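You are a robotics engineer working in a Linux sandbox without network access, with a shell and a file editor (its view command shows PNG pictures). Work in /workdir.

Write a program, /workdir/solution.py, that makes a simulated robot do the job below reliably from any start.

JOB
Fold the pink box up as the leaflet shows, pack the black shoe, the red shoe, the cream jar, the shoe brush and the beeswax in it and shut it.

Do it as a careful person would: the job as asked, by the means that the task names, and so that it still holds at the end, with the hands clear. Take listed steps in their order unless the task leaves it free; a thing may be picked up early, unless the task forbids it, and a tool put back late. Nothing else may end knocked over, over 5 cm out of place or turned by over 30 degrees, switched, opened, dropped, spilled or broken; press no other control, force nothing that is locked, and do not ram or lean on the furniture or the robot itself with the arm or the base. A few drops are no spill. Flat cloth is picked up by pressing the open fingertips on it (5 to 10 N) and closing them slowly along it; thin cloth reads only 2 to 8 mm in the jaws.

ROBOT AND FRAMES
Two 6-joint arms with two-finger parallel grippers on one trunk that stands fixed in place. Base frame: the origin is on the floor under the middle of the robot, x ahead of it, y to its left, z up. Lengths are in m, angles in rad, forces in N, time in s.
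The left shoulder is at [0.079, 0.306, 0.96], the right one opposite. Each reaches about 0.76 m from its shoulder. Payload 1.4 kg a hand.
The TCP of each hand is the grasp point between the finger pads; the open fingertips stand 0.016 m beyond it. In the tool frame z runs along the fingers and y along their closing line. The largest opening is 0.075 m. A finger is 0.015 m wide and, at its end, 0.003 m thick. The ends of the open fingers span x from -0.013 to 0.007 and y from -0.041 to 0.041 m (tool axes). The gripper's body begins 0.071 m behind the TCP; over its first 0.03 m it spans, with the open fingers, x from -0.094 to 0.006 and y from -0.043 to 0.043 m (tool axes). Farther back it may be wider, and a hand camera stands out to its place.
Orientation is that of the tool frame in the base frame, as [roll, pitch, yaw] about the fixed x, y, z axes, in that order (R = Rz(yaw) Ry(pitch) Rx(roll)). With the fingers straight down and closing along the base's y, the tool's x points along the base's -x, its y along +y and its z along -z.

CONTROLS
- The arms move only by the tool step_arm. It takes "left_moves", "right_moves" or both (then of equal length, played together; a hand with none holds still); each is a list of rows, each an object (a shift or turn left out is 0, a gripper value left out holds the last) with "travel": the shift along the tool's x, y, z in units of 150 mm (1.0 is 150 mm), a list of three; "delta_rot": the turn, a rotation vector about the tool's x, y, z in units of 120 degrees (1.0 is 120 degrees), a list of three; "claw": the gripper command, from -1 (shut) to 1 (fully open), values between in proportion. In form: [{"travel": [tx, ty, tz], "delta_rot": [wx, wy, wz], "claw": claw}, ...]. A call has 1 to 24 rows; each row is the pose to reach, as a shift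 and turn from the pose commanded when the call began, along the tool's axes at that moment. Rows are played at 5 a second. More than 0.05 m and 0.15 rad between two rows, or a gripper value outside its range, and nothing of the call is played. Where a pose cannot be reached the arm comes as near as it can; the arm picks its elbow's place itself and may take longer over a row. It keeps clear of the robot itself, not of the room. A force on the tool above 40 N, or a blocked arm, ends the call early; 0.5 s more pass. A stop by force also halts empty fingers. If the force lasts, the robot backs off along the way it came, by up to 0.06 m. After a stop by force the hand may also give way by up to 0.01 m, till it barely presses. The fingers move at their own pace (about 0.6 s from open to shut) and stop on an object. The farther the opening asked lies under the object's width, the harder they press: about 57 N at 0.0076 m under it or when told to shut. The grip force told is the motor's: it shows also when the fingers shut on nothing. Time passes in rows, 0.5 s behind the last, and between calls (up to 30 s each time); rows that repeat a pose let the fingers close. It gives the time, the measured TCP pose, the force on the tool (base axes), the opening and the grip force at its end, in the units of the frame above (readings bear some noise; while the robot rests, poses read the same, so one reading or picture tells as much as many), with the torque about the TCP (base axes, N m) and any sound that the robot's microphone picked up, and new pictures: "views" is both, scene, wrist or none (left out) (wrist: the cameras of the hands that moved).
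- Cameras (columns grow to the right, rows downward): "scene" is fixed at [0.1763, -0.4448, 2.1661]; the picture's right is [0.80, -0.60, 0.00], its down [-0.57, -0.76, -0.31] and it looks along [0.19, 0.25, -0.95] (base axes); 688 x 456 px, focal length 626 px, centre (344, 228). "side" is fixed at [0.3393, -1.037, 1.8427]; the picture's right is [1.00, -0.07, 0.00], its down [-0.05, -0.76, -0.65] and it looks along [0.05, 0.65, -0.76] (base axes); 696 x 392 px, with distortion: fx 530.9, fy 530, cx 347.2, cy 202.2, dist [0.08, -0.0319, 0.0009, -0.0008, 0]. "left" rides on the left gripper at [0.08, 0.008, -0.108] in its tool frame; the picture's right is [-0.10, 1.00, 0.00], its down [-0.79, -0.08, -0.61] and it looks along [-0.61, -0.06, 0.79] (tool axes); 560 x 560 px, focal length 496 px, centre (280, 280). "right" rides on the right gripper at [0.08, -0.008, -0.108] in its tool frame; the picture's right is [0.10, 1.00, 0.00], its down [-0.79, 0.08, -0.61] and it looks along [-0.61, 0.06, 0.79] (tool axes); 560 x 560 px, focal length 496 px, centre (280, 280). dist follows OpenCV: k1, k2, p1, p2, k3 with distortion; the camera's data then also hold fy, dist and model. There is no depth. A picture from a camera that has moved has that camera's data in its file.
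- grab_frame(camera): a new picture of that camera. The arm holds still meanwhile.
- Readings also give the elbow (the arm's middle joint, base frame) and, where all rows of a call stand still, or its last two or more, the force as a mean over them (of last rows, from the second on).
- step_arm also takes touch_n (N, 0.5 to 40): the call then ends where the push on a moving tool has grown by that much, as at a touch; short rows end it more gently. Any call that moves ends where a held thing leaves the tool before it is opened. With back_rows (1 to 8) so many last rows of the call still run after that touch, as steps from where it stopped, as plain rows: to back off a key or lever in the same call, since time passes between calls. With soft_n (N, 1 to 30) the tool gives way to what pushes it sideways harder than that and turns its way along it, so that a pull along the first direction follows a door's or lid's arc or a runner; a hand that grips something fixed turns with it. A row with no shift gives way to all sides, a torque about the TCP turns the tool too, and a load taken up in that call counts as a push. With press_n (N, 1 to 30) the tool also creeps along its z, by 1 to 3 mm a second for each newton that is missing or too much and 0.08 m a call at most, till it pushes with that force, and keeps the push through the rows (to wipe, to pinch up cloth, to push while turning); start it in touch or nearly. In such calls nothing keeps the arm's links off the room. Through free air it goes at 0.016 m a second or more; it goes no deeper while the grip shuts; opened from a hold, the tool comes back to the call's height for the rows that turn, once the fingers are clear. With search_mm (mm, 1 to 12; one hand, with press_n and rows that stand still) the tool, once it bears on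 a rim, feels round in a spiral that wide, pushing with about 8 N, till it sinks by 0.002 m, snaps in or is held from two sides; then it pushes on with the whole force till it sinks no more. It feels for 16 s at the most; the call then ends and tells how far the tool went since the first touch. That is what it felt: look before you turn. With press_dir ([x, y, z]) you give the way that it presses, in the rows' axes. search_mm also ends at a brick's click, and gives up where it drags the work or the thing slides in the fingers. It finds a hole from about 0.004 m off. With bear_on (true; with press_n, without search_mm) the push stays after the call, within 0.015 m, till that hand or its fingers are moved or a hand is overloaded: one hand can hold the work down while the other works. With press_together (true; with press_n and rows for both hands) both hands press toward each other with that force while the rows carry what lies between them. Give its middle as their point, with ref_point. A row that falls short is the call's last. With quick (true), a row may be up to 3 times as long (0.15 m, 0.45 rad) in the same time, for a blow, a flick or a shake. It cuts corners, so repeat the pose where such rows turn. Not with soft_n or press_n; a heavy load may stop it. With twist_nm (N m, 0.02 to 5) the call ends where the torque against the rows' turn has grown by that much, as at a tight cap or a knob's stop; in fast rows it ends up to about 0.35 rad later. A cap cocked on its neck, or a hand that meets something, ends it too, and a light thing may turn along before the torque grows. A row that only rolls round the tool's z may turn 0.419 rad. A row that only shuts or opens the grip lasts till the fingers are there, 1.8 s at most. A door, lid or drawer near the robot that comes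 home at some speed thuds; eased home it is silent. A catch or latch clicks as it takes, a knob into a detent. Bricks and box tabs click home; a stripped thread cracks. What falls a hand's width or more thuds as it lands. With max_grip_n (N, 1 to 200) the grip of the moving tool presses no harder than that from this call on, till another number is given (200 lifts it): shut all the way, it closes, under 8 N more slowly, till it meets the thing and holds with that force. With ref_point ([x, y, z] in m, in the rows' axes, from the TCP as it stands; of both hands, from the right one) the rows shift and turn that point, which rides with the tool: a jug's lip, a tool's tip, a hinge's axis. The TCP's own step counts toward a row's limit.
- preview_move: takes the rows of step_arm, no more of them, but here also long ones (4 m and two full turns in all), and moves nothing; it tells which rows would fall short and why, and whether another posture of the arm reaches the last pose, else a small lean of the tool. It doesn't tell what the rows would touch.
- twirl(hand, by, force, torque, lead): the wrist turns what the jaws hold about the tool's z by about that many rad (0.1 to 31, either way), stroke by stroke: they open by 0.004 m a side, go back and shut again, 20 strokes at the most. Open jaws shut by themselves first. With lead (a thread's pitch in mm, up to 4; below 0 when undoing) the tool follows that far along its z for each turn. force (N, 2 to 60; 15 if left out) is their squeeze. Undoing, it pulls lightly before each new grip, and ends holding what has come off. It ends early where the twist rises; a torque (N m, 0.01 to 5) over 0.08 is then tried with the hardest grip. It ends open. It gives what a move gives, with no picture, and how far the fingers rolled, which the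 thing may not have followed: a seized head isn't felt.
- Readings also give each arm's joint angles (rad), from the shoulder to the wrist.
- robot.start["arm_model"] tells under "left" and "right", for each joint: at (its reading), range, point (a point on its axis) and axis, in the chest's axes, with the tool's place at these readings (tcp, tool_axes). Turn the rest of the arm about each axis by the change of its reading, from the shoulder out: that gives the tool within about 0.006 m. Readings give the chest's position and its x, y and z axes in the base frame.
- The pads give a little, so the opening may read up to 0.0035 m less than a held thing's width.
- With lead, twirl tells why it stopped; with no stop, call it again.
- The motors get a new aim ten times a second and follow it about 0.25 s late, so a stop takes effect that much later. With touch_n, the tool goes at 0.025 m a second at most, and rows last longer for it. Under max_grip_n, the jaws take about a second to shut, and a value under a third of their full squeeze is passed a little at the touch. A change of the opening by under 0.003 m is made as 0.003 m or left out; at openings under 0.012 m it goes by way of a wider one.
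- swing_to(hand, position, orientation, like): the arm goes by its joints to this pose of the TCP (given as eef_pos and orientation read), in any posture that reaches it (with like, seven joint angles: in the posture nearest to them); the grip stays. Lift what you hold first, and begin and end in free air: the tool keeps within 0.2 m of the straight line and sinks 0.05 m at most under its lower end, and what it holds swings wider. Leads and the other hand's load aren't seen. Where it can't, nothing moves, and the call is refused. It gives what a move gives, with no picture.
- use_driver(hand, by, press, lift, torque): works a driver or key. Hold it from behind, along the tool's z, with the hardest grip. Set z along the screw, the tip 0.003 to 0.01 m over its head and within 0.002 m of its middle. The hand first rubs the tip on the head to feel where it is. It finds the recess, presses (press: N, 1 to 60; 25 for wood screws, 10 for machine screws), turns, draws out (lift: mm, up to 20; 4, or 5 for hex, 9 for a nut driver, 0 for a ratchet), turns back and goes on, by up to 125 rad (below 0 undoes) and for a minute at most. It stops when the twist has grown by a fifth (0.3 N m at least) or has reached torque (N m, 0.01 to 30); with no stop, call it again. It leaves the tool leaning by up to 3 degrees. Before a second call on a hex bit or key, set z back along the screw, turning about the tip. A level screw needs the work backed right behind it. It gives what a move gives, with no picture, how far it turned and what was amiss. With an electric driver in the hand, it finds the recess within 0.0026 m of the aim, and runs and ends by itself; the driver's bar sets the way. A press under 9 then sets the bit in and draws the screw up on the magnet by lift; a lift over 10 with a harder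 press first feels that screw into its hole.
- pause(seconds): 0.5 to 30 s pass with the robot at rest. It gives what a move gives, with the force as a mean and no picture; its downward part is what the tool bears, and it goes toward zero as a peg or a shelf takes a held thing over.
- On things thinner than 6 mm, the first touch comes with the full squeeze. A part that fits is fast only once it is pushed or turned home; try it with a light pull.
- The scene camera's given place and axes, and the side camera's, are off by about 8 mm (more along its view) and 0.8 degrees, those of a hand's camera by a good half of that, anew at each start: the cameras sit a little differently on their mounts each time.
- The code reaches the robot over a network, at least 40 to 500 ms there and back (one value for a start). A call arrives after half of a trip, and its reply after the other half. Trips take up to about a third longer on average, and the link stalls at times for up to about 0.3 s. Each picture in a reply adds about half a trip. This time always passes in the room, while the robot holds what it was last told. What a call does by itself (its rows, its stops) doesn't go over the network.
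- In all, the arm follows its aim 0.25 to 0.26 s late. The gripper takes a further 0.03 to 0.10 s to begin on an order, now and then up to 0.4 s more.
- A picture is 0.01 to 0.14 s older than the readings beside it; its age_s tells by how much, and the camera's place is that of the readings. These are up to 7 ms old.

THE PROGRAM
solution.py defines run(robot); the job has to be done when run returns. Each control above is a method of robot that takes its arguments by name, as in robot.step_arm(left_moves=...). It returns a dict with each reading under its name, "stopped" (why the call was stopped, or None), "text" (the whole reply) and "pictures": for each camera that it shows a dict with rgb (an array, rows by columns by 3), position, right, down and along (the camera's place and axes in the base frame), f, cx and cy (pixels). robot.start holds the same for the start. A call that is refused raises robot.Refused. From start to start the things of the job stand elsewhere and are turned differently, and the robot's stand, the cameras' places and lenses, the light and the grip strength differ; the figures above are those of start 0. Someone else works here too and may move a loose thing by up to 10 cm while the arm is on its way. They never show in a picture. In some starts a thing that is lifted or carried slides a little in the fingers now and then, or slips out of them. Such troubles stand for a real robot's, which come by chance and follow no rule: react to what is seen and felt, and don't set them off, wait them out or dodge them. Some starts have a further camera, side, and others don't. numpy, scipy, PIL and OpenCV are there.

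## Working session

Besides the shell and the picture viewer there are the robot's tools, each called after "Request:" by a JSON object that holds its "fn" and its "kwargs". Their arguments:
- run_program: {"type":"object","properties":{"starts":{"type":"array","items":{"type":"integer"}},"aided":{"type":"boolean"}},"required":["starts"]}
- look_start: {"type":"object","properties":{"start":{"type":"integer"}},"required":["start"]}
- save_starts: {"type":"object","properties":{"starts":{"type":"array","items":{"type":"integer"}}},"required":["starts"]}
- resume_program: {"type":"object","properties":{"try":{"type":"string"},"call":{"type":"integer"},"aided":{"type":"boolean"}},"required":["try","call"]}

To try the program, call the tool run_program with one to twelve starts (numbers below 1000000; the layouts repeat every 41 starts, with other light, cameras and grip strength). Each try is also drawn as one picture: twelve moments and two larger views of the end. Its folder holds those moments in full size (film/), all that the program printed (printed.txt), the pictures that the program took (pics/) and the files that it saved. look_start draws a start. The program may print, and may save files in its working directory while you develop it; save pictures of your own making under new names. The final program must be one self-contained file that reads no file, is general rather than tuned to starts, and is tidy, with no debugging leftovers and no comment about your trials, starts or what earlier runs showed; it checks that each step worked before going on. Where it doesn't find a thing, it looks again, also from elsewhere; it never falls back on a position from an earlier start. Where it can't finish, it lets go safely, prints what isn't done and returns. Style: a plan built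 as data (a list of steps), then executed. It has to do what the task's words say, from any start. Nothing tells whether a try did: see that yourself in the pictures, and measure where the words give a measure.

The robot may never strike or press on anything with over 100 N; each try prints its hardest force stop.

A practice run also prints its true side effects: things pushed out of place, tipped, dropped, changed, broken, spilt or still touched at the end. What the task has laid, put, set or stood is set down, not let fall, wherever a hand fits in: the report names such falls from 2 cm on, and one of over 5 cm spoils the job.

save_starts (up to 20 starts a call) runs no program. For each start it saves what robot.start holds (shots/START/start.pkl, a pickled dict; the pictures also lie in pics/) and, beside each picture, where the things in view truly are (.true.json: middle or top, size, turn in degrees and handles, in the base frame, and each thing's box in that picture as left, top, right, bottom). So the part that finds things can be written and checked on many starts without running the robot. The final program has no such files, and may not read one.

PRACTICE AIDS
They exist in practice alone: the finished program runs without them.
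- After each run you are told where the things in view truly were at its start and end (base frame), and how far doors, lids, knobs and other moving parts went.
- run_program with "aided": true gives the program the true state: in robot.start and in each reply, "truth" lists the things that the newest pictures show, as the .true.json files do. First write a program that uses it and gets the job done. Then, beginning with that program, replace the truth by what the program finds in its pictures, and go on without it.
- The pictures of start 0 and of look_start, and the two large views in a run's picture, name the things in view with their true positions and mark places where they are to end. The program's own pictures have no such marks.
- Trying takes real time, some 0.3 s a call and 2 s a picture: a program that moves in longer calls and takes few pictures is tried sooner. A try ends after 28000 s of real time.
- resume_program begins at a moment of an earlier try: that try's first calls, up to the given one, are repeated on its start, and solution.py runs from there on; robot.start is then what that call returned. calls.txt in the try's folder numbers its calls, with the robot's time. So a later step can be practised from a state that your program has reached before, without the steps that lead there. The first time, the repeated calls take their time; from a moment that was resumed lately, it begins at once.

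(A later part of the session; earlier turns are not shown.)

```bash
cd /workdir; cat src/k_run.py; cat src/e_start.py
```

```text
# ---------------------------------------------------------------- the plan

EASY, POOR, PATIENCE = 12.5, 4.0, 12        # scores of ways, and setbacks that one stage may have


class Fold:
    """A step that turns a crease, and maybe others along with it, to some angle at least. It may need another step first."""

    def __init__(self, name, ways, act, least, after=None, along=()):
        self.name, self.ways, self.act, self.least, self.after, self.creases = name, ways, act, least, after, (name, *along)

    def done(self, cell):
        return min(map(cell.world.angle, self.creases)) >= self.least

    def ready(self, cell):
        return self.after is None or self.after.done(cell)

    def planner(self, cell):
        return functools.partial(arrange, cell, self.ways(cell.world.angles(), self.name))

    def perform(self, cell, ways):
        make_room(cell, Space(cell, [], [pose for way in ways for pose in way.outline()]))
        self.act(cell, self.name, *ways)
        survey(cell)
        expect(self.done(cell), f"the {self.name} did not stay folded")


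class Crease(Fold):
    """A fold that keeps only if it has once been led far past its place."""

    def done(self, cell):
        return self.name in cell.creased and super().done(cell)


class Pack:
    """A step that puts a thing into the box. One that is hard to take waits for the others, or is brought nearer first."""

    def __init__(self, name):
        self.name = name

    def done(self, cell):
        return self.name in cell.packed

    def ready(self, cell):
        return self.name in cell.things

    def planner(self, cell):
        if not self.ready(cell):
            return lambda box, least: (least, [])
        drags = ways_out(cell, self.name)
        if drags:
            return lambda box, least: (EASY, drags)
        if hope_for(cell, self.name) < min(max(hope_for(cell, other) for other in cell.things), 14):
            return lambda box, least: (least, [])
        transfers = Transfers(cell, self.name, cell.obstacles(self.name))
        without_box = Transfers(cell, self.name, np.r_[cell.fixtures, cell.loose_points(self.name)])
        inside = np.r_[surface(cell.world.angles()), cell.contents()]
        handy = transfers.easy or self.name in cell.put_aside
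        nearer = functools.cache(lambda: ways_aside(cell, self.name, Space(cell, [])))

        def plan(box, least):
            goal, obstacles = slots(cell, self.name, box)[0], np.r_[cell.fixtures, apply(box, inside)]
            score, ways = transfers.best(goal, obstacles, least, 12)
            if without_box.hope > transfers.hope + 3:       # where it is now, the box is in the hand's way
                its_score, its_ways = without_box.best(goal, obstacles, score, 12)
                if its_ways and sweep(its_ways[0].arm, stack(its_ways[0].outline()), obstacles)[0].min() > 10:
                    return its_score, its_ways
            return (score, ways) if (score > EASY and not transfers.allowance) or handy or not nearer() else (EASY, nearer())

        return plan

    def perform(self, cell, ways):
        (draw_out if len(ways) == 1 else transfer)(cell, self.name, *ways)
        survey(cell)


class Calibrate:
    """A step that gives an arm its bearings, and with it the camera over the table."""

    def __init__(self, hand):
        self.hand = hand

    def done(self, cell):
        return cell.arms[self.hand].calibrated

    def perform(self, cell):
        survey(cell, surroundings=True)
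        calibrate(cell, self.hand)
        survey(cell, surroundings=True)


class Unhem:
    """A step that gets a thing out of an awkward place while the flat blank leaves room for that."""

    def __init__(self, name):
        self.name = name

    def done(self, cell):
        return not ways_out(cell, self.name)

    def perform(self, cell):
        unhem(cell, self.name)


def setbacks_at(cell, box):
    return sum((apart(box, other) < (35, 20)).all() for other in cell.setbacks)


def choose_station(cell, planners):
    """The pose of the box at which the open steps are easiest, allowing for what it takes to get it there."""
    here, points = cell.world.box(), surface(cell.world.angles(), lowest=0)[::2]
    things = [cKDTree(apply(pose, thing_points(name))) for name, pose in cell.things.items()]
    routes, best = Routes(cell), [-np.inf, None]

    def cost(box):
        way, overhang = apart(box, here), -cell.inside_table(apply(box, SLABS["base"])).min()
        in_the_way = sum(thing.query(apply(box, points), distance_upper_bound=30)[0].min() < 30 for thing in things)
        moving = 0.15 + way[0] / 1000 + way[1] / 300 + 0.1 * in_the_way
        lid_away = max(box[0, 1], 0)
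        return moving * (box is not here) + max(overhang, 0) / 300 + 0.5 * lid_away + 0.15 * setbacks_at(cell, box) ** 2

    def consider(boxes):
        for its_cost, box in sorted(zip(map(cost, boxes), boxes), key=lambda option: option[0]):
            worth, feasible = len(planners) - its_cost, False
            for step, planner in planners.items():
                if worth <= best[0]:
                    break
                score, ways = planner(box, POOR)
                worth -= 1 - min((score - POOR) / 12, 1) ** 2
                feasible |= bool(ways) and step.ready(cell)
            else:
                if feasible and worth > best[0] and (box is here or routes.to(box) is not None):
                    best[:] = worth, box

    def with_room(places):
        boxes = box_at(*places.T)
        return list(boxes[box_room(cell, boxes) > 15])

    consider([here] + with_room(grid(range(300, 501, 40), range(-120, 121, 60), range(-180, 180, 30))))
    if best[0] < 0.35:
        consider(with_room(grid(range(260, 521, 20), range(-240, 241, 40), range(-180, 180, 15))))
    for steps in ((20, 30, 15), (10, 15, 7.5)):
        if best[1] is not None and best[1] is not here:
            consider(with_room(place_of(best[1]) + grid(*[(-each, 0, each) for each in steps])))
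    expect(best[1] is not None, "there is no place for the box at which the arms can go on")
    print("== station", place_of(best[1]), "%.2f" % best[0])  #D
    return best[1]


def in_turn(cell, steps):
    steps[0].perform(cell)


def easiest_first(cell, steps):
    """Do one of a stage's open steps, after moving the box if none is easy where it is."""
    def best_here():
        options = [(*planner(cell.world.box(), 0.0), step) for step, planner in planners.items() if step.ready(cell)]
        return max(options, key=lambda option: min(option[0], EASY + 4), default=(0, [], None))

    planners, cell.station = {step: step.planner(cell) for step in steps}, cell.world.box()
    score, ways, step = best_here()
    if score < EASY or setbacks_at(cell, cell.station) > 1:
        cell.station = choose_station(cell, planners)
        bring_box(cell, cell.station)
        planners = {step: step.planner(cell) for step in steps}
        score, ways, step = best_here()
    expect(ways, "the arms cannot reach what is to be done")
    note(step, score, ways)  #D
    step.perform(cell, ways)


LIFTS = [Fold(f"{end} side", lift_side_ways, lift_side, 25) for end in ENDS]
PLAN = [
    ("calibrate the arms", in_turn, [Calibrate(hand) for hand in HANDS]),
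    ("bring the things within reach", in_turn, [Unhem(name) for name in THINGS]),
    ("fold up the sides", easiest_first, LIFTS + [Crease(lift.name, bend_side_ways, bend_side, 72, after=lift) for lift in LIFTS]),
    ("fold the four ears in", easiest_first,
     [Crease(f"{end} {which} ear", ear_ways, turn_flap, 70) for which in ("front", "back") for end in ENDS]),
    ("fold the front wall up, over and into its slots", easiest_first, [Fold("front wall", roll_ways, roll_front, 75, along=["inner wall"])]),
    ("raise the back wall with the lid", easiest_first, [Fold("back wall", raise_lid_ways, raise_lid, 20)]),
    ("fold the lid's wings in", easiest_first, [Crease(f"{end} wing", wing_ways, turn_flap, 75) for end in ENDS]),
    ("fold the lid's flap in", easiest_first, [Crease("lid flap", flap_ways, turn_flap, 45)]),
    ("pack the things", easiest_first, [Pack(name) for name in THINGS]),
    ("shut the lid", easiest_first, [Fold("lid", shut_ways, shut_lid, 80, along=["back wall"])]),
]


def finish(cell, advance, steps):
    """Work at a stage till all its steps are seen to be done, or patience runs out. Tells which."""
    cell.setbacks, troubles = [], (Stuck, cell.robot.Refused)
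    for _ in range(len(steps) + PATIENCE):
        if all(step.done(cell) for step in steps):
            break
        try:
            advance(cell, [step for step in steps if not step.done(cell)])
        except troubles as trouble:
            print("Setback:", trouble)
            cell.setbacks.append(cell.station)
            withdraw(cell)
            with contextlib.suppress(*troubles):
                survey(cell)
    return all(step.done(cell) for step in steps)


def run(robot):
    cell = Cell(robot)
    cell = begin(robot)  #D
    for index, (title, advance, steps) in enumerate(PLAN):
        if skip(cell, index, title): continue  #D
        if not finish(cell, advance, steps):
            withdraw(cell)
            print("Not done:", "; ".join(stage[0] for stage in PLAN[index:]))
            return
    print("The box is folded, packed and shut.")


# ---------------------------------------------------------------- getting about, looking round and calibrating

EYE = np.array([80.0, 0, -108.0])               # a hand camera's place in the tool
GAZE = unit([-0.39, 0, 0.92])                   # the middle of the part of its picture that the fingers leave free


def upright(hand, point, lean=0.0, tilt=0.0, roll=0.0):
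    """The tool's turn over a point: leaning out from the arm's foot, tilted sideways and rolled."""
    return rz(bearing(point[0] - 60, point[1] - 300 * SIDE[hand])) @ ry(-lean) @ rx(tilt) @ rz(roll) @ DOWN


def aimed(turn, target, distance):
    """The tool pose with the given turn whose camera looks at the target."""
    return shift(*(np.asarray(target) - apply(turn, EYE + GAZE * distance))) @ turn


def steepness(eye, target):
    return bearing(length((eye - target)[..., :2]), (eye - target)[..., 2])


def raised(arm, tool, height):
    """A pose so much higher; where the arm needs that, drawn in or out or leaning out. It may still be out of reach."""
    centre = shift(*tool[:3, 3]) @ rz(bearing(*(tool - FOOT[arm.hand])[:2, 3]))
    draws, leans = grid((0, 12, 25, 45, 70, -25, -50), (0, 6, 12, 20, 30)).T
    tools = centre @ shift(-draws, 0, height) @ ry(-leans) @ inverse(centre) @ tool
    margins = arm.plan(Pose(tools))[2]
    return tools[np.where(margins > 1.5, abs(draws) + 2 * leans, 1000 - margins).argmin()] if height > 0 else tool


def travel(arm, pose):
    """Go to a pose, high enough for the hand and its load to pass over all that stands on the table."""
    obstacles, best, ends = arm.cell.obstacles(), (-np.inf, None), np.array([arm.goal.tool, pose.tool])
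    for level in TABLE + np.array([0, 100, 140, 180, 220, 260, 300]):
        lifted = np.array([raised(arm, end, level - end[2, 3]) for end in ends])
        if level > TABLE and (arm.plan(Pose(lifted))[2] < np.minimum(arm.plan(Pose(ends))[2], 1)).any():
            continue
        q = solve(arm.hand, np.array([ends[0], *lifted, ends[1]]))
        way = forward(arm.hand, np.concatenate([np.linspace(q[i], q[i + 1], count)[1:] for i, count in enumerate((4, 24, 4))]))
        room = hand_clearance(way, np.full(len(way), OPEN), obstacles)
        if arm.load is not None:
            room = np.minimum(room, cKDTree(obstacles).query(apply(way, arm.load))[0].min(1))
        room = room[np.min(length(way[:, None, :3, 3] - ends[:, :3, 3]), 1) > 15].min(initial=ENOUGH)
        best = max(best, (room, lifted, way), key=lambda option: option[0])
        if room >= ENOUGH:
            break
    _, (up, over), way = best
    if arm.load is not None:
        return arm.move(*map(Pose, way), step=30, turn=7, holding=True)
    if up[2, 3] > ends[0, 2, 3]:
        arm.move(Pose(up), step=40)
    try:
        arm.swing(Pose(over, pose.gap))
    except arm.cell.robot.Refused:
        arm.move(*[Pose(tool, pose.gap) for tool in way[3:-3]], step=30, turn=7)
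    if over[2, 3] > ends[1, 2, 3]:
        arm.move(pose, step=35)


def parked(hand, back=0):
    place = 200 - 140 * back, (560 + 40 * back) * SIDE[hand], 990
    return shift(*place) @ upright(hand, place)


def park(cell, *hands, back=0):
    """Take hands out of the way and out of the scene camera's view."""
    for hand in hands or HANDS:
        arm, tool = cell.arms[hand], parked(hand, back)
        if length((arm.goal.tool - tool)[:3, 3]) > 30 or arm.goal.gap < OPEN - 3:
            travel(arm, Pose(tool, OPEN))


def in_plain_view(cell, points):
    """Whether the scene camera sees points, well inside its picture and past the parked arms."""
    view = View("scene", cell.robot.start["pictures"]["scene"])
    arms = np.concatenate([balls(links(hand, solve(hand, parked(hand))), OPEN) for hand in HANDS])
    pixels, hiding = (view.pixels(apply(inverse(cell.world.camera(view)), each)) for each in (points, arms))
    return (abs(pixels - view.centre) < view.centre - 14).all(-1) & (cKDTree(hiding).query(pixels)[0] > 30)


def back_off(arm):
    """Set down what the hand holds, let go, and draw the fingers out of whatever they are in."""
    if arm.goal.force.any() or length(arm.push()) > 2:
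        arm.move(Pose(arm.tool()), step=15)
    arm.astray = 0.0
    if arm.load is not None and arm.gap() > 8:
        drop = apply(arm.goal.tool, arm.load)[:, 2].min() - TABLE
        for _ in range(int(drop / 8) + 1):
            arm.move(Pose(shift(z=-8) @ arm.goal.tool, 0.0))
            if arm.push()[2] < -3:
                break
    arm.load, gap = None, min(arm.gap() + 14, OPEN)
    if arm.goal.tool[2, 3] < TABLE + 200:
        arm.move(*[Pose(arm.goal.tool, gap)] * 3, max_grip_n=200)
        with contextlib.suppress(Stuck):
            arm.move(Pose(arm.goal.tool @ shift(z=-30)), step=10)
        while arm.goal.tool[2, 3] < TABLE + 200:
            arm.move(Pose(raised(arm, arm.goal.tool, 40)), step=15)


def withdraw(cell):
    """Free both hands and park them, as far as that can be done."""
    steps = [functools.partial(back_off, arm) for arm in cell.arms.values()]
    for step in steps + [functools.partial(park, cell, hand) for hand in HANDS * 2]:
        with contextlib.suppress(Stuck, cell.robot.Refused):
            step()


def find_box(world, view):
    """Bring the box's place up to date from a picture of the whole table, also if it has been moved."""
    best = 0.0, None
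    for reach, turn, grain, enough in ((0, 0, 0, 0.8), (40, 16, 6, 0.6), (140, 56, 10, 0.6), (260, 180, 16, 0.45)):
        state = world.state
        for _ in range(2 if reach and world.loose_creases() else 1):
            if reach:
                state = world.search_box(view, 16, 6, world.search_box(view, reach, turn, state, grain), grain=4)
            trial = copy.deepcopy(world)
            trial.set_box(world.box(state), *((20, 8) if reach else (4, 1.5)))
            trial.search_angles(view)
            state = trial.state
        best = max(best, (trial.see_box(view, least=0.45), trial), key=lambda fit: fit[0])
        if best[0] > enough:
            world.state, world.covariance = best[1].state, best[1].covariance
            return
    raise Stuck("the box cannot be made out")


def peek(arm, target, like=None, distance=260):
    """A picture of a spot, taken as steeply as can be and from a pose that is like another one."""
    choices = grid((-10, 5, 20, 35), [0], range(-120, 121, 20))
    poses = stack([Pose(aimed(upright(arm.hand, target, *choice), target, distance), OPEN) for choice in choices])
    room = sweep(arm, poses, arm.cell.obstacles(), spare=-10)[0] * (steepness(apply(poses.tool, EYE), target) > 42)
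    expect(room.max() > 5, f"the {arm.hand} hand cannot get a view")
    costs = length(solve(arm.hand, poses.tool) - solve(arm.hand, arm.goal.tool if like is None else like)) + choices[:, 0] / 25
    travel(arm, poses[np.where(room > 5, costs, np.inf).argmin()])
    return arm.cell.look(arm.hand)


def find_thing(cell, view, name):
    """Look for a thing where it was, and then all over the table."""
    tiles = grid(np.arange(cell.near_edge + 90, 800, 180), np.arange(cell.left_edge - 90, -720, -180))
    last = [([cell.things[name][:2, 3]], 20)] if name in cell.things else []
    for centres, reach in last + [(tiles, 94)]:
        score, pose = see_thing(view, cell.world, name, centres, reach)
        if score > SURE[name] and cell.inside_table(pose[:2, 3]) > -5 and room_to(cell.fixtures[:, :2], pose[None, :2, 3]) > 10:
            cell.things[name] = pose
            return True
    return False


def look_round(cell, names):
    """Search the table with the hands' cameras, for things that the camera over it does not show."""
    spots = grid(cell.near_edge + np.array([90, 290]), np.arange(cell.left_edge - 90, -640, -200))
    for spot in sorted(spots, key=lambda spot: spot[1]):
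        arm = cell.arms[HANDS[int(spot[1] < 0)]]
        if all(name in cell.things for name in names):
            break
        with contextlib.suppress(Stuck, cell.robot.Refused):
            park(cell, OTHER[arm.hand])
            view = peek(arm, (*spot, TABLE), distance=370)
            for name in names:
                if name not in cell.things:
                    find_thing(cell, view, name)
    park(cell)


def survey(cell, surroundings=False):
    """With the hands parked, see where the box and the loose things are, and if wanted all else."""
    world = cell.world
    park(cell)
    view = cell.look("scene")
    find_box(world, view)
    if surroundings:
        cell.near_edge, cell.left_edge = see_table(view, world)
        leaflet, match = see_leaflet(view, world)
        expect(match > 0.6, "the leaflet cannot be made out")
        cell.fixtures = apply(leaflet, LEAFLET)
    missing = [name for name in THINGS if name not in cell.packed and not find_thing(cell, view, name)]
    unknown = [name for name in missing if name not in cell.things]
    if unknown:
        park(cell, back=1)
        wider = cell.look("scene")
        unknown = [name for name in unknown if not find_thing(cell, wider, name)]
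    if unknown and all(arm.calibrated for arm in cell.arms.values()):
        look_round(cell, unknown)
    if surroundings:
        cell.fixtures = np.r_[cell.fixtures, see_bystanders(view, world, cell.obstacles())]
    take_stock(cell)
    print("  survey", world.state[:3], believed(world), "|", truebox(), hinges(), "missing", missing, thing_errors(cell))  #D


def calibration_views(cell, hand, count):
    """Poses as unlike each other as can be from which the hand's camera sees the blank's rim."""
    arm, box, random = cell.arms[hand], cell.world.box(), np.random.default_rng(len(cell.setbacks))
    corners = apply(box, [(x, y, 0) for x in (-135, 135) for y in (-125, 110, 230)])
    poses = stack([Pose(aimed(upright(hand, target, *random.uniform((-10, -35, -100), (35, 35, 100))), target,
                              random.uniform(250, 330)), OPEN) for target in random.choice(corners, 1500)])
    x, y, z = poses.point().T
    poses = poses[(x > 250) & (x < 500) & (y * SIDE[hand] > -130) & (np.minimum(z, apply(poses.tool, EYE)[:, 2]) > TABLE + 100)]
    poses = poses[sweep(arm, poses, cell.fixtures, spare=-30)[0] > 15]
    joints = arm.plan(poses)[0] * (2, 2, 2, 1.5, 1.5, 0.7)
    chosen = [np.linalg.norm(joints - joints.mean(0), axis=1).argmin()]
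    while len(chosen) < count:
        chosen.append(np.linalg.norm(joints[:, None] - joints[chosen], axis=2).min(1).argmax())
    return [poses[i] for i in chosen]


def calibrate(cell, hand, wanted=7):
    """Learn where an arm's fingers truly are from pictures of them and of the flat blank, which must lie still."""
    arm, world = cell.arms[hand], cell.world
    before, fingers, matched = copy.deepcopy(world), False, 0
    for pose in calibration_views(cell, hand, 2 * wanted):
        try:
            travel(arm, pose)
        except cell.robot.Refused:
            continue
        view = cell.look(hand)
        fingers = fingers or world.see_fingers(view)
        if matched < 2:
            matched += world.see_box(view, world.search_box(view, 48, 8), (30, 20)) > 0.6
        else:
            matched += world.see_box(view) > 0.6
        if fingers and matched >= wanted:
            break
    park(cell, hand)
    after, view = copy.deepcopy(before), cell.look("scene")
    find_box(after, view)
    if not fingers or matched < wanted or (apart(after.box(), before.box()) > (3, 1)).any():
        cell.world = after
        raise Stuck(f"the {hand} arm's calibration did not come out")
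    world.see_box(view)
    arm.calibrated = True
```

```bash
cd /workdir; cat src/c_arm.py; cat src/i_move.py
```

```text
# ---------------------------------------------------------------- arms

class Pose:
    """Where the tool is to be: its true pose, the jaws' opening and the force it exerts at a point of the tool."""

    def __init__(self, tool, gap=None, force=(0, 0, 0), at=(0, 0, TIP)):
        self.tool, self.gap = tool, gap
        self.force, self.at = np.array(force, float), np.array(at, float)

    def toward(self, other, share):
        gap = None if other.gap is None else self.gap + (other.gap - self.gap) * share
        at = other.at if other.force.any() else self.at
        return Pose(blend(self.tool, other.tool, share), gap, self.force + (other.force - self.force) * share, at)

    def moved(self, frame):
        return Pose(frame @ self.tool, self.gap, self.force @ frame[:3, :3].T, self.at)

    def point(self, tool=None):
        return apply(self.tool if tool is None else tool, self.at[..., None, :])[..., 0, :]

    def __getitem__(self, index):
        return Pose(self.tool[index], self.gap[index], self.force[index], self.at[index])


def stack(poses):
    """Many poses as one that holds arrays."""
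    return Pose(*(np.array([getattr(pose, name) for pose in poses], float) for name in ("tool", "gap", "force", "at")))


class Arm:
    """One arm, steered in true poses: its calibration, give under load and friction are made up for."""

    def __init__(self, cell, hand):
        self.cell, self.hand, self.calibrated, self.load, self.sent = cell, hand, False, None, []
        self.goal = Pose(np.eye(4), self.gap())
        self.resume()

    def reading(self, name):
        return self.cell.readings[f"{self.hand}_{name}"]

    def read_pose(self):
        return pose_of(Rotation.from_euler("xyz", self.reading("orientation")).as_matrix(),
                       np.array(self.reading("eef_pos")) * 1000)

    def joints(self):
        return solve(self.hand, self.read_pose())

    def gap(self):
        return self.reading("finger_gap") * 1000

    def force(self):
        return np.array(self.reading("ft_force"))

    def bent_joints(self):
        """The joint angles with the links' bend under their weight and under the force asked for."""
        q = self.joints()
        frames = links(self.hand, q)
        return q + sag(frames) - LOAD_FLEX * torques(frames, self.goal.point(frames[6]), self.goal.force)

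    def tool(self):
        world = self.cell.world
        return world.stand(self.hand) @ forward(self.hand, self.bent_joints() + world.offsets(self.hand))

    def push(self):
        """The force that the tool exerts, from how far its joints give way."""
        q = self.joints()
        frames = links(self.hand, q)
        give = (torques(frames, self.goal.point(frames[6]), np.eye(3)) / STIFFNESS).T
        return np.linalg.lstsq(give, self.command - self.trail - self.trim - q, rcond=None)[0]

    def plan(self, pose):
        """The readings to expect at a pose, the command that gives them, and the margin to the arm's limits."""
        q = solve(self.hand, inverse(self.cell.world.stand(self.hand)) @ pose.tool)
        frames = links(self.hand, q)
        load = torques(frames, pose.point(frames[6]), pose.force)
        expected = q - self.cell.world.offsets(self.hand) - sag(frames) + LOAD_FLEX * load
        command = expected + load / STIFFNESS
        return expected, command, np.minimum(slack(q), slack(command))

    def swing(self, pose):
        """Go by the joints to a pose in free air."""
        _, command, margin = self.plan(pose)
        expect(margin > 0, f"the {self.hand} arm cannot reach its place")
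        target, sign = forward(self.hand, command), -SIDE[self.hand]
        like = [sign * command[0], command[1], 0.0, command[2] + np.pi / 2, command[3],
                np.pi / 2 - sign * command[4], sign * command[5]]
        self.cell.call("swing_to", hand=self.hand, position=(target[:3, 3] / 1000).tolist(),
                       orientation=Rotation.from_matrix(target[:3, :3]).as_euler("xyz").tolist(),
                       like=[float(angle) for angle in like])
        self.start_from(pose.tool, command)
        if pose.gap is not None and abs(pose.gap - self.goal.gap) > 0.5:
            self.move(pose)

    def row_count(self, before, after, step, turn):
        """How many rows the way between two poses takes."""
        _, commands, margins = self.plan(stack([before, after]))
        expect(margins[1] > min(margins[0], 0) - 1, f"the {self.hand} arm cannot reach its place")
        way = inverse(forward(self.hand, commands[0])) @ forward(self.hand, commands[1])
        return int(max(length(way[:3, 3]) / step, length(turn_of(way)) / turn)) + 1

    def encode(self, rows):
        """The rows of one call of step_arm; each joint is led by as much as its friction holds it back."""
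        origin, moves, self.sent = inverse(forward(self.hand, self.command)), [], []
        for pose, aim in zip(rows, self.plan(stack(rows))[1]):
            self.trail = np.clip(self.trail + 2 * (aim - self.aim), -FRICTION, FRICTION)
            self.goal, self.aim = pose, aim
            self.command = np.clip(aim + self.trail + self.trim, LOW + 0.003, HIGH - 0.003)
            self.sent.append((self.goal, self.aim, self.trail, self.command))
            way = origin @ forward(self.hand, self.command)
            moves.append({"travel": (way[:3, 3] / 150).tolist(), "delta_rot": (turn_of(way) / 120).tolist(),
                          "claw": float(np.clip(2 * pose.gap / OPEN - 1, -1, 1))})
        return moves

    def fell_short(self, row, by):
        """Go on from the row with which a call ended, at a little less than was asked."""
        self.goal, self.aim, self.trail, self.command = self.sent[row - 1]
        self.astray += by

    def move(self, *poses, **options):
        self.cell.move({self: poses}, **options)

    def settle(self, within=0.8):
        """Trim the command in free air till the fingertips stand where they should."""
        for _ in range(4):
            miss = inverse(self.goal.tool) @ self.tool()
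            if np.linalg.norm(apply(miss, (0, 0, TIP)) - (0, 0, TIP)) < within and np.linalg.norm(turn_of(miss)) < 0.5:
                return
            error = self.plan(self.goal)[0] - self.joints()
            self.trail = np.clip(self.trail + 4 * error, -FRICTION, FRICTION)
            self.trim = np.clip(self.trim + 0.7 * error, -0.012, 0.012)
            self.move(self.goal)

    def squeeze(self):
        """Shut the jaws anew till they lie flat on the card: they stop short on a flap that gives way. Tells if they hold it."""
        for _ in range(3):
            if self.gap() > 2.6:
                self.move(*[Pose(self.goal.tool, 13.0, self.goal.force, self.goal.at)] * 2, *[self.goal] * 4)
                print("  squeezed", self.gap())  #D
        return 1 < self.gap() < 6

    def start_from(self, tool, command):
        self.goal, self.command, self.aim = Pose(tool, self.goal.gap), command, command
        self.trail, self.trim, self.astray = np.zeros(6), np.zeros(6), 0.0

    def resume(self):
        """Take the arm's measured place as its command, after a call that was stopped."""
        self.goal = Pose(self.goal.tool, self.goal.gap)
        self.start_from(self.tool(), self.joints())


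class Cell:
    """The robot, its latest readings and what is known of its surroundings."""

    def __init__(self, robot):
        self.robot, self.readings = robot, robot.start
        self.world = World()
        self.near_edge, self.left_edge = 0.0, 1000.0
        self.fixtures, self.things, self.packed = NOTHING, {}, {}
        self.put_aside, self.drawn = set(), []
        self.creased, self.clicks, self.station, self.setbacks = set(), 0, self.world.box(), []
        self.arms = {hand: Arm(self, hand) for hand in HANDS}

    def inside_table(self, points):
        return np.minimum(points[..., 0] - self.near_edge, self.left_edge - points[..., 1])

    def contents(self):
        """Points on the packed things, in the box's frame."""
        return np.concatenate([NOTHING] + [apply(pose, thing_points(name)) for name, pose in self.packed.items()])

    def loose_points(self, without=None):
        return np.concatenate([NOTHING] + [apply(pose, thing_points(name)) for name, pose in self.things.items() if name != without])

    def obstacles(self, without=None):
        """Points on all that stands on the table."""
        box = apply(self.world.box(), np.r_[surface(self.world.angles()), self.contents()])
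        return np.r_[self.fixtures, box, self.loose_points(without)]

    def call(self, name, **arguments):
        reply = getattr(self.robot, name)(**arguments)
        if "left_eef_pos" in reply:
            self.readings = reply
        self.clicks += sum(line.count("click") for line in reply["text"].splitlines() if line.startswith("heard"))
        return reply

    def move(self, ways, step=25.0, turn=6.0, holding=False, **options):
        """Move one arm, or both in step, through poses. A slip from the jaws is a fault only while holding."""
        rows = {arm: [arm.goal] for arm in ways}
        for poses in zip(*ways.values()):
            ends = {arm: Pose(pose.tool, rows[arm][-1].gap if pose.gap is None else pose.gap, pose.force, pose.at)
                    for arm, pose in zip(ways, poses)}
            count = max(arm.row_count(rows[arm][-1], end, step, turn) for arm, end in ends.items())
            for arm, end in ends.items():
                rows[arm] += [rows[arm][-1].toward(end, (i + 1) / count) for i in range(count)]
        first, count = 1, len(next(iter(rows.values())))
        while first < count:
            kept = {arm: [arm.goal] * count for arm in self.arms.values()}
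            reply = self.call("step_arm", **{f"{arm.hand}_moves": arm.encode(way[first:first + 24]) for arm, way in rows.items()}, **options)
            if reply["stopped"]:
                for arm in kept:
                    arm.resume()
                row = re.search(r"stopped in row (\d+)", reply["text"])
                expect(row and "left the tool" in reply["stopped"] and not holding, f"a move was stopped ({reply['stopped']})")
                return self.move({arm: way[first + int(row[1]) - 1:] for arm, way in {**kept, **rows}.items()}, step, turn, **options)
            short = re.search(r"out of reach\D*(\d+).*short by ([\d.]+) m and ([\d.]+) rad", reply["text"])
            for arm in rows if short else ():
                arm.fell_short(int(short[1]), 1000 * float(short[2]) + 200 * float(short[3]))
            expect(not short or max(arm.astray for arm in rows) < 14, "an arm cannot follow its way")
            first += int(short[1]) if short else 24

    def look(self, camera):
        """A picture, taken when the arm that carries the camera has come to rest."""
        arm, corners = self.arms.get(camera), np.diag([150, 150, 1])
        for _ in range(6 if arm else 0):
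            before = apply(arm.read_pose(), corners)
            self.call("pause", seconds=0.5)
            if length(apply(arm.read_pose(), corners) - before).max() < 1.5:
                break
        return View(camera, self.call("grab_frame", camera=camera)["pictures"][camera], arm)


# ---------------------------------------------------------------- moving the box

def glide(stops):
    """The box's poses, at most 20 mm and 5 degrees apart, on the straight ways between places."""
    stops = np.array(stops)
    legs = [np.linspace(a, b, int(max(length((b - a)[:2]) / 20, abs(b - a)[2] / 5)) + 2)[1:] for a, b in zip(stops, stops[1:])]
    return box_at(*np.concatenate([stops[:1], *legs]).T)


def box_room(cell, boxes):
    """The room that the box has at some poses: to the fixtures, to the robot, and before it tips off the table."""
    points = apply(boxes, surface(cell.world.angles(), lowest=0)[::2])
    rooms = [cKDTree(cell.fixtures).query(points, distance_upper_bound=40)[0] - 5, distance_to(BEAM, points),
             length(points[..., :2]) - COLUMN, cell.inside_table(apply(boxes, [(0, 0, 0), (0, 55, 0)])) - 30]
    return np.min([room.min(-1) for room in rooms], 0)


class Routes:
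    """The ways on which the box has room to go from where it is: straight, or by a spot on which it is turned."""

    def __init__(self, cell):
        self.cell, self.start, self.spans = cell, place_of(cell.world.box()), {}
        self.least = min(10, box_room(cell, cell.world.box()) - 2)

    def clear(self, boxes):
        return box_room(self.cell, boxes) >= self.least

    def span(self, spot):
        """The least and the greatest turn that the box can make on a spot."""
        if spot not in self.spans:
            self.spans[spot] = 1, -1
            if self.clear(glide([self.start, (*spot, self.start[2])])).all():
                clear = self.clear(box_at(*spot, self.start[2] + np.arange(0, 361, 6)))
                self.spans[spot] = 6 - 6 * np.cumprod(clear[::-1]).sum(), 6 * np.cumprod(clear).sum() - 6
        return self.spans[spot]

    def to(self, goal):
        """The box's poses on the shortest way to a goal, if there is one."""
        start, goal, options = self.start, place_of(goal), []
        turn = wrap(goal[2] - start[2])
        for turn in (turn, turn - np.copysign(360, turn)):
            options += [(turn, None)] + [(turn, spot) for spot in itertools.product(range(250, 501, 25), range(-240, 241, 40))]

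        def stops(turn, spot):
            return np.array([start] + ([(*spot, start[2]), (*spot, start[2] + turn)] if spot else []) + [(*goal[:2], start[2] + turn)])

        for turn, spot in sorted(options, key=lambda option: length(np.diff(stops(*option), axis=0) * (1, 1, 4)).sum()):
            if spot is None or self.span(spot)[0] <= turn <= self.span(spot)[1]:
                if self.clear(glide(stops(turn, spot)[-2:])).all():
                    return glide(stops(turn, spot))


class Press:
    """Shut fingertips that press on a spot of the flat blank and take it along."""

    FORCE, DRAG = 9.0, 0.4
    SPOTS = [(panel.format(end), (sign * x, y)) for sign, end in zip((-1, 1), ENDS) for panel, x, y in (
        ("inner wall", 100, -140), ("front wall", 105, -91), ("{} front ear", 142, -94), ("{} back ear", 142, 88),
        ("back wall", 105, 88), ("{} wing", 133, 175), ("lid", 95, 130), ("lid", 95, 215), ("lid flap", 85, 252))]

    def __init__(self, arm, spot, lean):
        self.arm, self.spot, self.lean = arm, np.array([*spot, CARD]), lean

    def at(self, box, height=0.0, way=None):
        """Over the spot, or pressing on it and dragging it some way."""
        point, end = apply(box, self.spot) + (0, 0, height), np.array([-FINGER_END * np.sign(self.lean), 0, TIP])
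        force = (0, 0, 0) if way is None else self.FORCE * (self.DRAG * unit(way) - (0, 0, 1))
        return Pose(shift(*point) @ upright(self.arm.hand, point, self.lean) @ shift(*-end), 0.0, force, end)

    def along(self, boxes):
        return [self.at(box, 0, way) for box, way in zip(boxes, np.gradient(apply(boxes, self.spot), axis=0))]


def best_slide(cell, boxes):
    """The two presses that can take the blank farthest through a row of poses, and how many poses that is."""
    angles, options = cell.world.angles(), {}
    flat = [spot for panel, spot in Press.SPOTS if apply(unfold(np.eye(4), angles)[panel], (*spot, 0))[2] < 1.5]
    for hand, arm in cell.arms.items():
        presses = [Press(arm, spot, lean) for spot in flat for lean in (0, 15, 30)]
        poses = stack([stack([press.at(boxes[0], 60), *press.along(boxes)]) for press in presses])
        room, filled = sweep(arm, poses, cell.fixtures)
        room[:, 1:] = np.minimum(room[:, 1:], hand_clearance(inverse(boxes) @ poses.tool[:, 1:], poses.gap[:, 1:], surface(angles)))
        options[hand] = list(zip(presses, np.minimum.accumulate(room, 1), filled))
    pairs = []
    for (this, this_room, these), (that, that_room, those) in itertools.product(*options.values()):
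        span, room = length(this.spot - that.spot), np.minimum(this_room, that_room)
        if span > 150 and room[2] > 5:
            cost = max(300 - span, 0) / 15 + (this.lean + that.lean) / 10
            pairs.append(((room > 5).sum() - 1, min(room[room > 5][-1], 12) - cost, [this, that], these, those))
    best = (1, 0, None)
    for count, score, presses, these, those in sorted(pairs, key=lambda pair: pair[:2], reverse=True):
        if count > best[0]:
            clear = np.minimum.accumulate(between(these, those)) > 12
            best = max(best, (min(count, clear.sum() - 1), score, presses), key=lambda option: option[:2])
    return best[0], best[2]


def slide(cell, presses, boxes):
    def move(poses, **options):
        cell.move({press.arm: poses(press) for press in presses}, **options)

    park(cell)
    for press in presses:
        travel(press.arm, press.at(boxes[0], 60))
    check_box(cell, HANDS)
    move(lambda press: [press.at(boxes[0], 8)], step=20)
    move(lambda press: [press.at(boxes[0]), press.at(boxes[0], 0, np.zeros(3)), press.along(boxes)[0]], step=6)
    move(lambda press: press.along(boxes)[1:], step=11)
    cell.world.set_box(boxes[-1], 8, 3)
    move(lambda press: [press.at(boxes[-1], 0, np.zeros(3)), press.at(boxes[-1]), Pose(raised(press.arm, press.at(boxes[-1]).tool, 60))], step=12)


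def best_pinch(cell, boxes, ways):
    best = (1, -np.inf, None)
    for arm in cell.arms.values():
        rooms = dict(zip(ways.ways, ways.room))
        for count, box in enumerate(boxes, 1):
            rooms = {way: min(room, rooms[way]) for way, room, _ in ways.open_to(arm, box, cell.fixtures) if way in rooms and room > 5}
            if not rooms:
                break
            way = max(rooms, key=lambda way: rooms[way] - way.cost)
            best = max(best, (count, rooms[way] - way.cost, way.given(arm, boxes[0])), key=lambda option: option[:2])
    return best[0], best[2]


def best_carry(cell, boxes):
    """How far through a row of poses a pinch can take the box, and that pinch. The latched front wall is the best handle."""
    angles = cell.world.angles()
    sides = [f"{end} side" for end in ENDS if angles[f"{end} side"] > 75]
    if angles["inner wall"] > 80:
        count, pinch = best_pinch(cell, boxes, Ways(front_pinches(-95, -50, 0, 50, 95), np.r_[surface(angles, sides + FRONT), cell.contents()]))
        if count >= min(len(boxes), 3):
            return count, pinch
    walls = [crease_frame(angles, name) @ ry(4) @ shift(y=y, z=30 if cell.packed else 23) @ rz(90) for name in sides for y in (-35, 0, 35)]
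    return best_pinch(cell, boxes, Ways(pinches(Pinch, walls), np.r_[surface(angles, sides), cell.contents()]))


def carry(cell, pinch, boxes):
    with in_place(cell, pinch) as arm:
        take_hold(pinch)
        start = inverse(cell.world.box())
        arm.move(*[pinch.at(0, 1).moved(box @ start) for box in boxes[1:]], step=14, turn=5)
        arm.settle(1.5)
        pinch.frame = boxes[-1]
        cell.world.set_box(boxes[-1], 6, 2)
        let_go(pinch)


def bring_box(cell, goal):
    """Take the box to a goal leg by leg: by a wall if one stands, else by pressing on it."""
    for _ in range(8):
        if (apart(cell.world.box(), goal) < (10, 4)).all():
            return
        boxes = Routes(cell).to(goal)
        expect(boxes is not None, "the box has no way to where it should go")
        walled = any(cell.world.angle(f"{end} side") > 75 for end in ENDS)
        count, means = (best_carry if walled else best_slide)(cell, boxes)
        expect(count > 1, "the hands cannot move the box on")
        print("== leg", place_of(boxes[0]), place_of(boxes[count - 1]), count, "of", len(boxes), means.arm.hand if walled else [(p.spot[:2], p.lean) for p in means])  #D
        start, leg = inverse(boxes[0]), boxes[:count]
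        poses = [means.at(0).moved(box @ start) for box in leg] if walled else [pose for press in means for pose in press.along(leg)]
        if not make_room(cell, Space(cell, boxes, poses)):
            (carry if walled else slide)(cell, means, leg)
        survey(cell)
    raise Stuck("the box does not get to where it should go")
```

```bash
cd /workdir; python3 summ.py 112 30 2>&1 | cut -c1-220 | head -150
```

```text
##### 112_start287 legs 6 aside 2 Not done: fold the lid's wings in; fold the lid's flap in; p

      survey [ 493.1 -165.    -9.2]  | 485 -171 z741 yaw-10 t0  missing [] bla[3 2] red[6 5] cre[9 3] sho[9 4] bee[8 2]
      survey [ 493.4 -164.8   -9.2]  | 485 -171 z741 yaw-10 t0  missing [] bla[3 2] red[6 5] cre[9 3] sho[9 4] bee[9 2]
      REFUSED 43 swing_to it found no way there; nothing moved
      !! 44 right hand out of reach, approached as far as the arm can: row 22 (row 22: the arm would meet the robot's body; short by 0.006 m and
      !! 45 right hand out of reach, approached as far as the arm can: row 1 (row 1: the arm would meet the robot's body; short by 0.019 m and 0
 -> 24 an arm cannot follow its way
back wall score 22 at [ 366.2    3.1 -172.5] LidStroke r{sense1, along-60, pitch0} FrontPinch l{}
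      464 34 tip [167.2  94.4] P [-1.5  0.3  0.6] g0.0/44 FW90 WT82 IW99 LID11
      466 top tip [-18.7 181.9] P [-1.2  0.1 -0.6] g0.0/44 FW90 WT82 IW99 LID11 FLAP2
      469 back tip [149.6 166.3] P [-0.3  0.1 -0.4] g0.0/44 FW90 WT82 IW99
      survey [ 368.8    5.7 -172.8] SL93 FW90 WT80 IW100 BW41 | 363 3 z741 yaw-173 t0  missing [] red[6 4] cre[12  5] sho[11  6] bee[12  3] bla[
    == STAGE 6 fold the lid's wings in
    == station [430.   0. 120.] 0.13
    == leg [ 368.8    5.7 -172.8] [430.   0. 120.] 15 of 15 left
      check ['left'] True [1.2 0. ]
      480 hold miss [-0.6 -0.3  0.1] P [0.1 0.3 0.2] g0.0/44 FW89 WT81 IW98 BW29
 -> 264 the hand did not get hold of the box
back wall score 22 at [ 366.2    3.1 -172.5] LidStroke r{sense1, along-60, pitch0} FrontPinch l{}
    == leg [ 368.8    5.7 -172.8] [430.   0. 120.] 15 of 15 left
      check ['left'] True [1.2 0. ]
      480 hold miss [-0.6 -0.3  0.1] P [0.1 0.3 0.2] g0.0/44 FW89 WT81 IW98 BW29
    Setback: the hand did not get hold of the box
      survey [346.5   4.  165. ] SL93 FW90 WT80 IW100 BW40 LID2 | 339 4 z751 yaw165 t8  missing [] red[6 4] cre[12  5] sho[11  6] bee[12  3] bla
    == station [440. 120. 135.] 0.17
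 -> 272 the hands cannot move the box on
back wall score 22 at [ 366.2    3.1 -172.5] LidStroke r{sense1, along-60, pitch0} FrontPinch l{}
      survey [346.5   4.  165. ] SL93 FW90 WT80 IW100 BW40 LID2 | 339 4 z751 yaw165 t8  missing [] red[6 4] cre[12  5] sho[11  6] bee[12  3] bla
    == station [440. 120. 135.] 0.17
    Setback: the hands cannot move the box on
      survey [346.3   4.1 164.9] SL93 FW90 WT80 IW100 BW40 LID2 | 339 4 z751 yaw165 t8  missing [] red[6 4] cre[12  5] sho[11  6] bee[12  3] bla
    == station [430.   40.  127.5] 0.20
 -> 280 the hands cannot move the box on
back wall score 22 at [ 366.2    3.1 -172.5] LidStroke r{sense1, along-60, pitch0} FrontPinch l{}
      survey [346.3   4.1 164.9] SL93 FW90 WT80 IW100 BW40 LID2 | 339 4 z751 yaw165 t8  missing [] red[6 4] cre[12  5] sho[11  6] bee[12  3] bla
    == station [430.   40.  127.5] 0.20
    Setback: the hands cannot move the box on
      survey [346.3   4.  164.9] FW90 WT80 IW100 BW40 LID2 | 339 4 z751 yaw165 t8  missing [] red[6 4] cre[12  5] sho[11  6] bee[12  3] bla[3 2]
    == station [430. -40. 120.] 0.18
 -> 288 the hands cannot move the box on
back wall score 22 at [ 366.2    3.1 -172.5] LidStroke r{sense1, along-60, pitch0} FrontPinch l{}
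      survey [346.3   4.  164.9] FW90 WT80 IW100 BW40 LID2 | 339 4 z751 yaw165 t8  missing [] red[6 4] cre[12  5] sho[11  6] bee[12  3] bla[3 2]
    == station [430. -40. 120.] 0.18
    Setback: the hands cannot move the box on
      survey [346.3   4.  164.9] FW90 WT80 IW100 BW40 LID2 | 339 4 z751 yaw165 t8  missing [] red[6 4] cre[12  5] sho[11  6] bee[12  3] bla[3 2]
    == station [430.   80.  127.5] 0.18
 -> 296 the hands cannot move the box on
back wall score 22 at [ 366.2    3.1 -172.5] LidStroke r{sense1, along-60, pitch0} FrontPinch l{}
      survey [346.3   4.  164.9] FW90 WT80 IW100 BW40 LID2 | 339 4 z751 yaw165 t8  missing [] red[6 4] cre[12  5] sho[11  6] bee[12  3] bla[3 2]
    == station [430.   80.  127.5] 0.18
    Setback: the hands cannot move the box on
      survey [346.5   4.  165. ] FW90 WT80 IW100 BW40 LID2 | 339 4 z751 yaw165 t8  missing [] red[6 4] cre[12  5] sho[11  6] bee[12  3] bla[3 2]
    == station [460.   60.  127.5] 0.17
 -> 302 the hands cannot move the box on
back wall score 22 at [ 366.2    3.1 -172.5] LidStroke r{sense1, along-60, pitch0} FrontPinch l{}
      survey [346.5   4.  165. ] FW90 WT80 IW100 BW40 LID2 | 339 4 z751 yaw165 t8  missing [] red[6 4] cre[12  5] sho[11  6] bee[12  3] bla[3 2]
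    == station [460.   60.  127.5] 0.17
    Setback: the hands cannot move the box on
      survey [346.4   3.9 164.9] FW90 WT80 IW100 BW40 LID3 | 339 4 z751 yaw165 t8  missing [] red[6 4] cre[12  5] sho[11  6] bee[12  3] bla[3 2]
    == station [450.   40.   97.5] 0.14
 -> 310 the hands cannot move the box on
back wall score 22 at [ 366.2    3.1 -172.5] LidStroke r{sense1, along-60, pitch0} FrontPinch l{}
      survey [346.4   3.9 164.9] FW90 WT80 IW100 BW40 LID3 | 339 4 z751 yaw165 t8  missing [] red[6 4] cre[12  5] sho[11  6] bee[12  3] bla[3 2]
    == station [450.   40.   97.5] 0.14
    Setback: the hands cannot move the box on
      survey [346.5   4.  165. ] FW90 WT80 IW100 BW40 LID3 | 339 4 z751 yaw165 t8  missing [] red[6 4] cre[12  5] sho[11  6] bee[12  3] bla[3 2]
    == station [430.  80. 105.] 0.11
 -> 318 the hands cannot move the box on
back wall score 22 at [ 366.2    3.1 -172.5] LidStroke r{sense1, along-60, pitch0} FrontPinch l{}
      survey [346.5   4.  165. ] FW90 WT80 IW100 BW40 LID3 | 339 4 z751 yaw165 t8  missing [] red[6 4] cre[12  5] sho[11  6] bee[12  3] bla[3 2]
    == station [430.  80. 105.] 0.11
    Setback: the hands cannot move the box on
      survey [346.3   4.  164.9] FW90 WT80 IW100 BW39 LID3 | 339 4 z751 yaw165 t8  missing [] red[6 4] cre[12  5] sho[11  6] bee[12  3] bla[3 2]
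    == station [410. -15.  90.] 0.14
 -> 326 the hands cannot move the box on
back wall score 22 at [ 366.2    3.1 -172.5] LidStroke r{sense1, along-60, pitch0} FrontPinch l{}
      survey [346.3   4.  164.9] FW90 WT80 IW100 BW39 LID3 | 339 4 z751 yaw165 t8  missing [] red[6 4] cre[12  5] sho[11  6] bee[12  3] bla[3 2]
    == station [410. -15.  90.] 0.14
    Setback: the hands cannot move the box on
      survey [346.5   3.9 164.9] FW90 WT80 IW100 BW39 LID3 | 339 4 z751 yaw165 t8  missing [] red[6 4] cre[12  5] sho[11  6] bee[12  3] bla[3 2]
    == station [470. -15.  90.] 0.11
 -> 334 the hands cannot move the box on
back wall score 22 at [ 366.2    3.1 -172.5] LidStroke r{sense1, along-60, pitch0} FrontPinch l{}
      survey [346.5   3.9 164.9] FW90 WT80 IW100 BW39 LID3 | 339 4 z751 yaw165 t8  missing [] red[6 4] cre[12  5] sho[11  6] bee[12  3] bla[3 2]
    == station [470. -15.  90.] 0.11
    Setback: the hands cannot move the box on
      survey [346.5   3.9 164.9] FW90 WT80 IW100 BW39 LID4 | 339 4 z751 yaw165 t8  missing [] red[6 4] cre[12  5] sho[11  6] bee[12  3] bla[3 2]
    == station [430.   0. 120.] 0.04
 -> 340 the hands cannot move the box on
back wall score 22 at [ 366.2    3.1 -172.5] LidStroke r{sense1, along-60, pitch0} FrontPinch l{}
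      survey [346.5   3.9 164.9] FW90 WT80 IW100 BW39 LID4 | 339 4 z751 yaw165 t8  missing [] red[6 4] cre[12  5] sho[11  6] bee[12  3] bla[3 2]
    == station [430.   0. 120.] 0.04
    Setback: the hands cannot move the box on
      survey [346.5   3.8 164.9] FW90 WT80 IW100 BW39 LID4 | 339 4 z751 yaw165 t8  missing [] red[6 4] cre[12  5] sho[11  6] bee[12  3] bla[3 2]
    == station [440. 120. 135.] 0.02
 -> 348 the hands cannot move the box on
back wall score 22 at [ 366.2    3.1 -172.5] LidStroke r{sense1, along-60, pitch0} FrontPinch l{}
      survey [346.5   3.8 164.9] FW90 WT80 IW100 BW39 LID4 | 339 4 z751 yaw165 t8  missing [] red[6 4] cre[12  5] sho[11  6] bee[12  3] bla[3 2]
    == station [440. 120. 135.] 0.02
    Setback: the hands cannot move the box on
      survey [346.5   3.9 164.9] FW90 WT80 IW100 BW39 LID4 | 339 4 z751 yaw165 t8  missing [] red[6 4] cre[12  5] sho[11  6] bee[12  3] bla[3 2]
    == station [450.  -55.   82.5] 0.27
 -> 354 the hands cannot move the box on
back wall score 22 at [ 366.2    3.1 -172.5] LidStroke r{sense1, along-60, pitch0} FrontPinch l{}
    Setback: the hands cannot move the box on
      survey [346.5   3.9 164.9] FW90 WT80 IW100 BW39 LID4 | 339 4 z751 yaw165 t8  missing [] red[6 4] cre[12  5] sho[11  6] bee[12  3] bla[3 2]
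    == station [450.  -55.   82.5] 0.27
    Setback: the hands cannot move the box on
      survey [346.4   3.9 165. ] FW90 WT80 IW100 BW39 LID4 | 339 4 z751 yaw165 t8  missing [] red[6 4] cre[12  5] sho[11  6] bee[12  3] bla[3 2]
    == station [430. -40. 120.] 0.03
 -> 360 the hands cannot move the box on
##### 112_start288 legs 11 aside 2 The box is folded, packed and shut.
lid score 19 at [300.5 -17.   -0. ] Sweep l{} FrontPinch r{} Sweep l{} Sweep l{} Shoehorn r{sense1, along0, pitch0}
      check ['right'] True [2.1 0.2]
      738 hold miss [-1.5 -0.3  0.8] P [-0.  -0.  -0.2] g8.5/51 FW90 WT76 IW104 BW32
      survey [300.5 -17.   -0. ] SR93 FW90 WT80 IW100 BW24 LID11 WL93 WR94 FLAP69 | 300 -19 z741 yaw0 t0 FLAP67 missing [] cre[-1  2] sho[-1  2]
      check ['right', 'left'] True [1.  0.2]
      753 hold miss [-1.1  1.4  0.2] P [ 0.  -0.1  0.1] g8.5/51 FW90 WT76 IW104 WL87 WR86 FLAP67
      check ['left', 'right'] True [5.  0.3]
      763 hooked miss [ -4.8   1.2 -12.7] P [-0.2 -0.9  1.3] g49.8/0 FW90 WT76 IW104 BW28 WL87 FLAP70
 -> 389 the fingers did not hook over the lid's rim
lid score 19 at [300.5 -23.8   1. ] Sweep l{} FrontPinch r{} Sweep l{} Sweep l{} Shoehorn r{sense1, along0, pitch0}
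      966    B tip [-29.9  77.4] P [-0.1 -0.4 -0.4] g59.7/0 BR77 BW20 WL87 WR86 FLAP69
      967 ('A', np.float64(23.0), '-13.2 5.9') miss [-12.5   6.1 -12.1] P [ 0.6 -0.4 -0.8] g49.8/0 BR77 BW20 WL87 WR86 FLAP69
      967    B tip [-22.1  78.8] P [-0.5 -0.2 -0.7] g59.7/0 BR77 BW20 WL87 WR86 FLAP69
      968 ('A', np.float64(24.0), '-11.8 5.3') miss [-10.    7.3 -11.7] P [ 0.4 -0.3 -0.8] g49.8/0 BR77 BW20 WL87 WR86 FLAP69
      968    B tip [-10.9  79.6] P [-0.3 -0.2 -0.7] g59.7/0 BR77 BW20 WL87 WR86 FLAP69
      969 ('A', np.float64(24.0), '-9.3 3.9') miss [ -9.3   8.8 -10.6] P [ 0.3 -0.1 -0.8] g49.8/0 BR77 BW20 WL87 WR86 FLAP69
      969    B tip [ 3.1 79.7] P [-0.2 -0.2 -0.4] g59.7/0 BR77 BW20 WL87 WR86 FLAP69
      970 ('out', False) miss [ -9.4   8.8 -10.7] P [ 0.3 -0.1 -0.7] g49.8/0 BR77 WT77 BW20 WL87 WR86 FLAP69
 -> 580 the box cannot be made out
##### 112_start290 legs 13 aside 10 The box is folded, packed and shut.

      survey [443.4 -43.8   5.9]  | 441 -44 z741 yaw5 t0  missing [] cre[6 0] sho[ 7 -1] bee[6 0] red[-1 -1] bla[-1 -2]
    == leg [443.4 -43.8   5.9] [364.  108.2 -75.6] 18 of 21 [(array([-95., 130.]), 0), (array([105., -91.]), 15)]
      check ('left', 'right') True [0.4 0.1]
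      survey [367.7  76.6 -56.9]  | 363 79 z742 yaw-57 t0  missing [] cre[ 6 -1] sho[ 7 -1] bee[ 7 -1] red[-1 -1] bla[ 0 -2]
    == leg [367.7  76.6 -56.9] [350. 135. -90.] 8 of 8 [(array([-133.,  175.]), 0), (array([142.,  88.]), 30)]
      check ('left', 'right') True [1.9 0.1]
      !! 146 stopped in row 20 (right hand): the arm was blocked (hand on something outside); the commanded pose is now the measured one
 -> 70 a move was stopped (stopped in row 20 (right hand): the arm was blocked (hand on something outside); the comman
left wing score 13 at [451.5  21.8  97.1] Grip r{pitch-40, sense-1} FrontPinch l{}
    == station [450.   25.   97.5] 0.34
    == leg [436.6  26.5  76.8] [450.   25.   97.5] 6 of 6 left
      check ['left'] True [1.  0.1]
      629 hold miss [-1.4 -0.1  1.3] P [-0.3  0.2 -0.2] g8.6/53 FW90 WT80 IW100 BW38 WR87
      survey [451.5  21.8  97.1] SL93 SR94 FW90 WT80 IW100 BW37 WR88 | 449 21 z741 yaw97 t0  missing [] cre[6 1] sho[7 2] bee[7 2] bla[ 9 -2] re
    == aside black shoe 10 right [ 324. -286.  -84.] [ 325. -333.   90.]
      look black shoe 0.58 [-1.  3.  2.] 69
```

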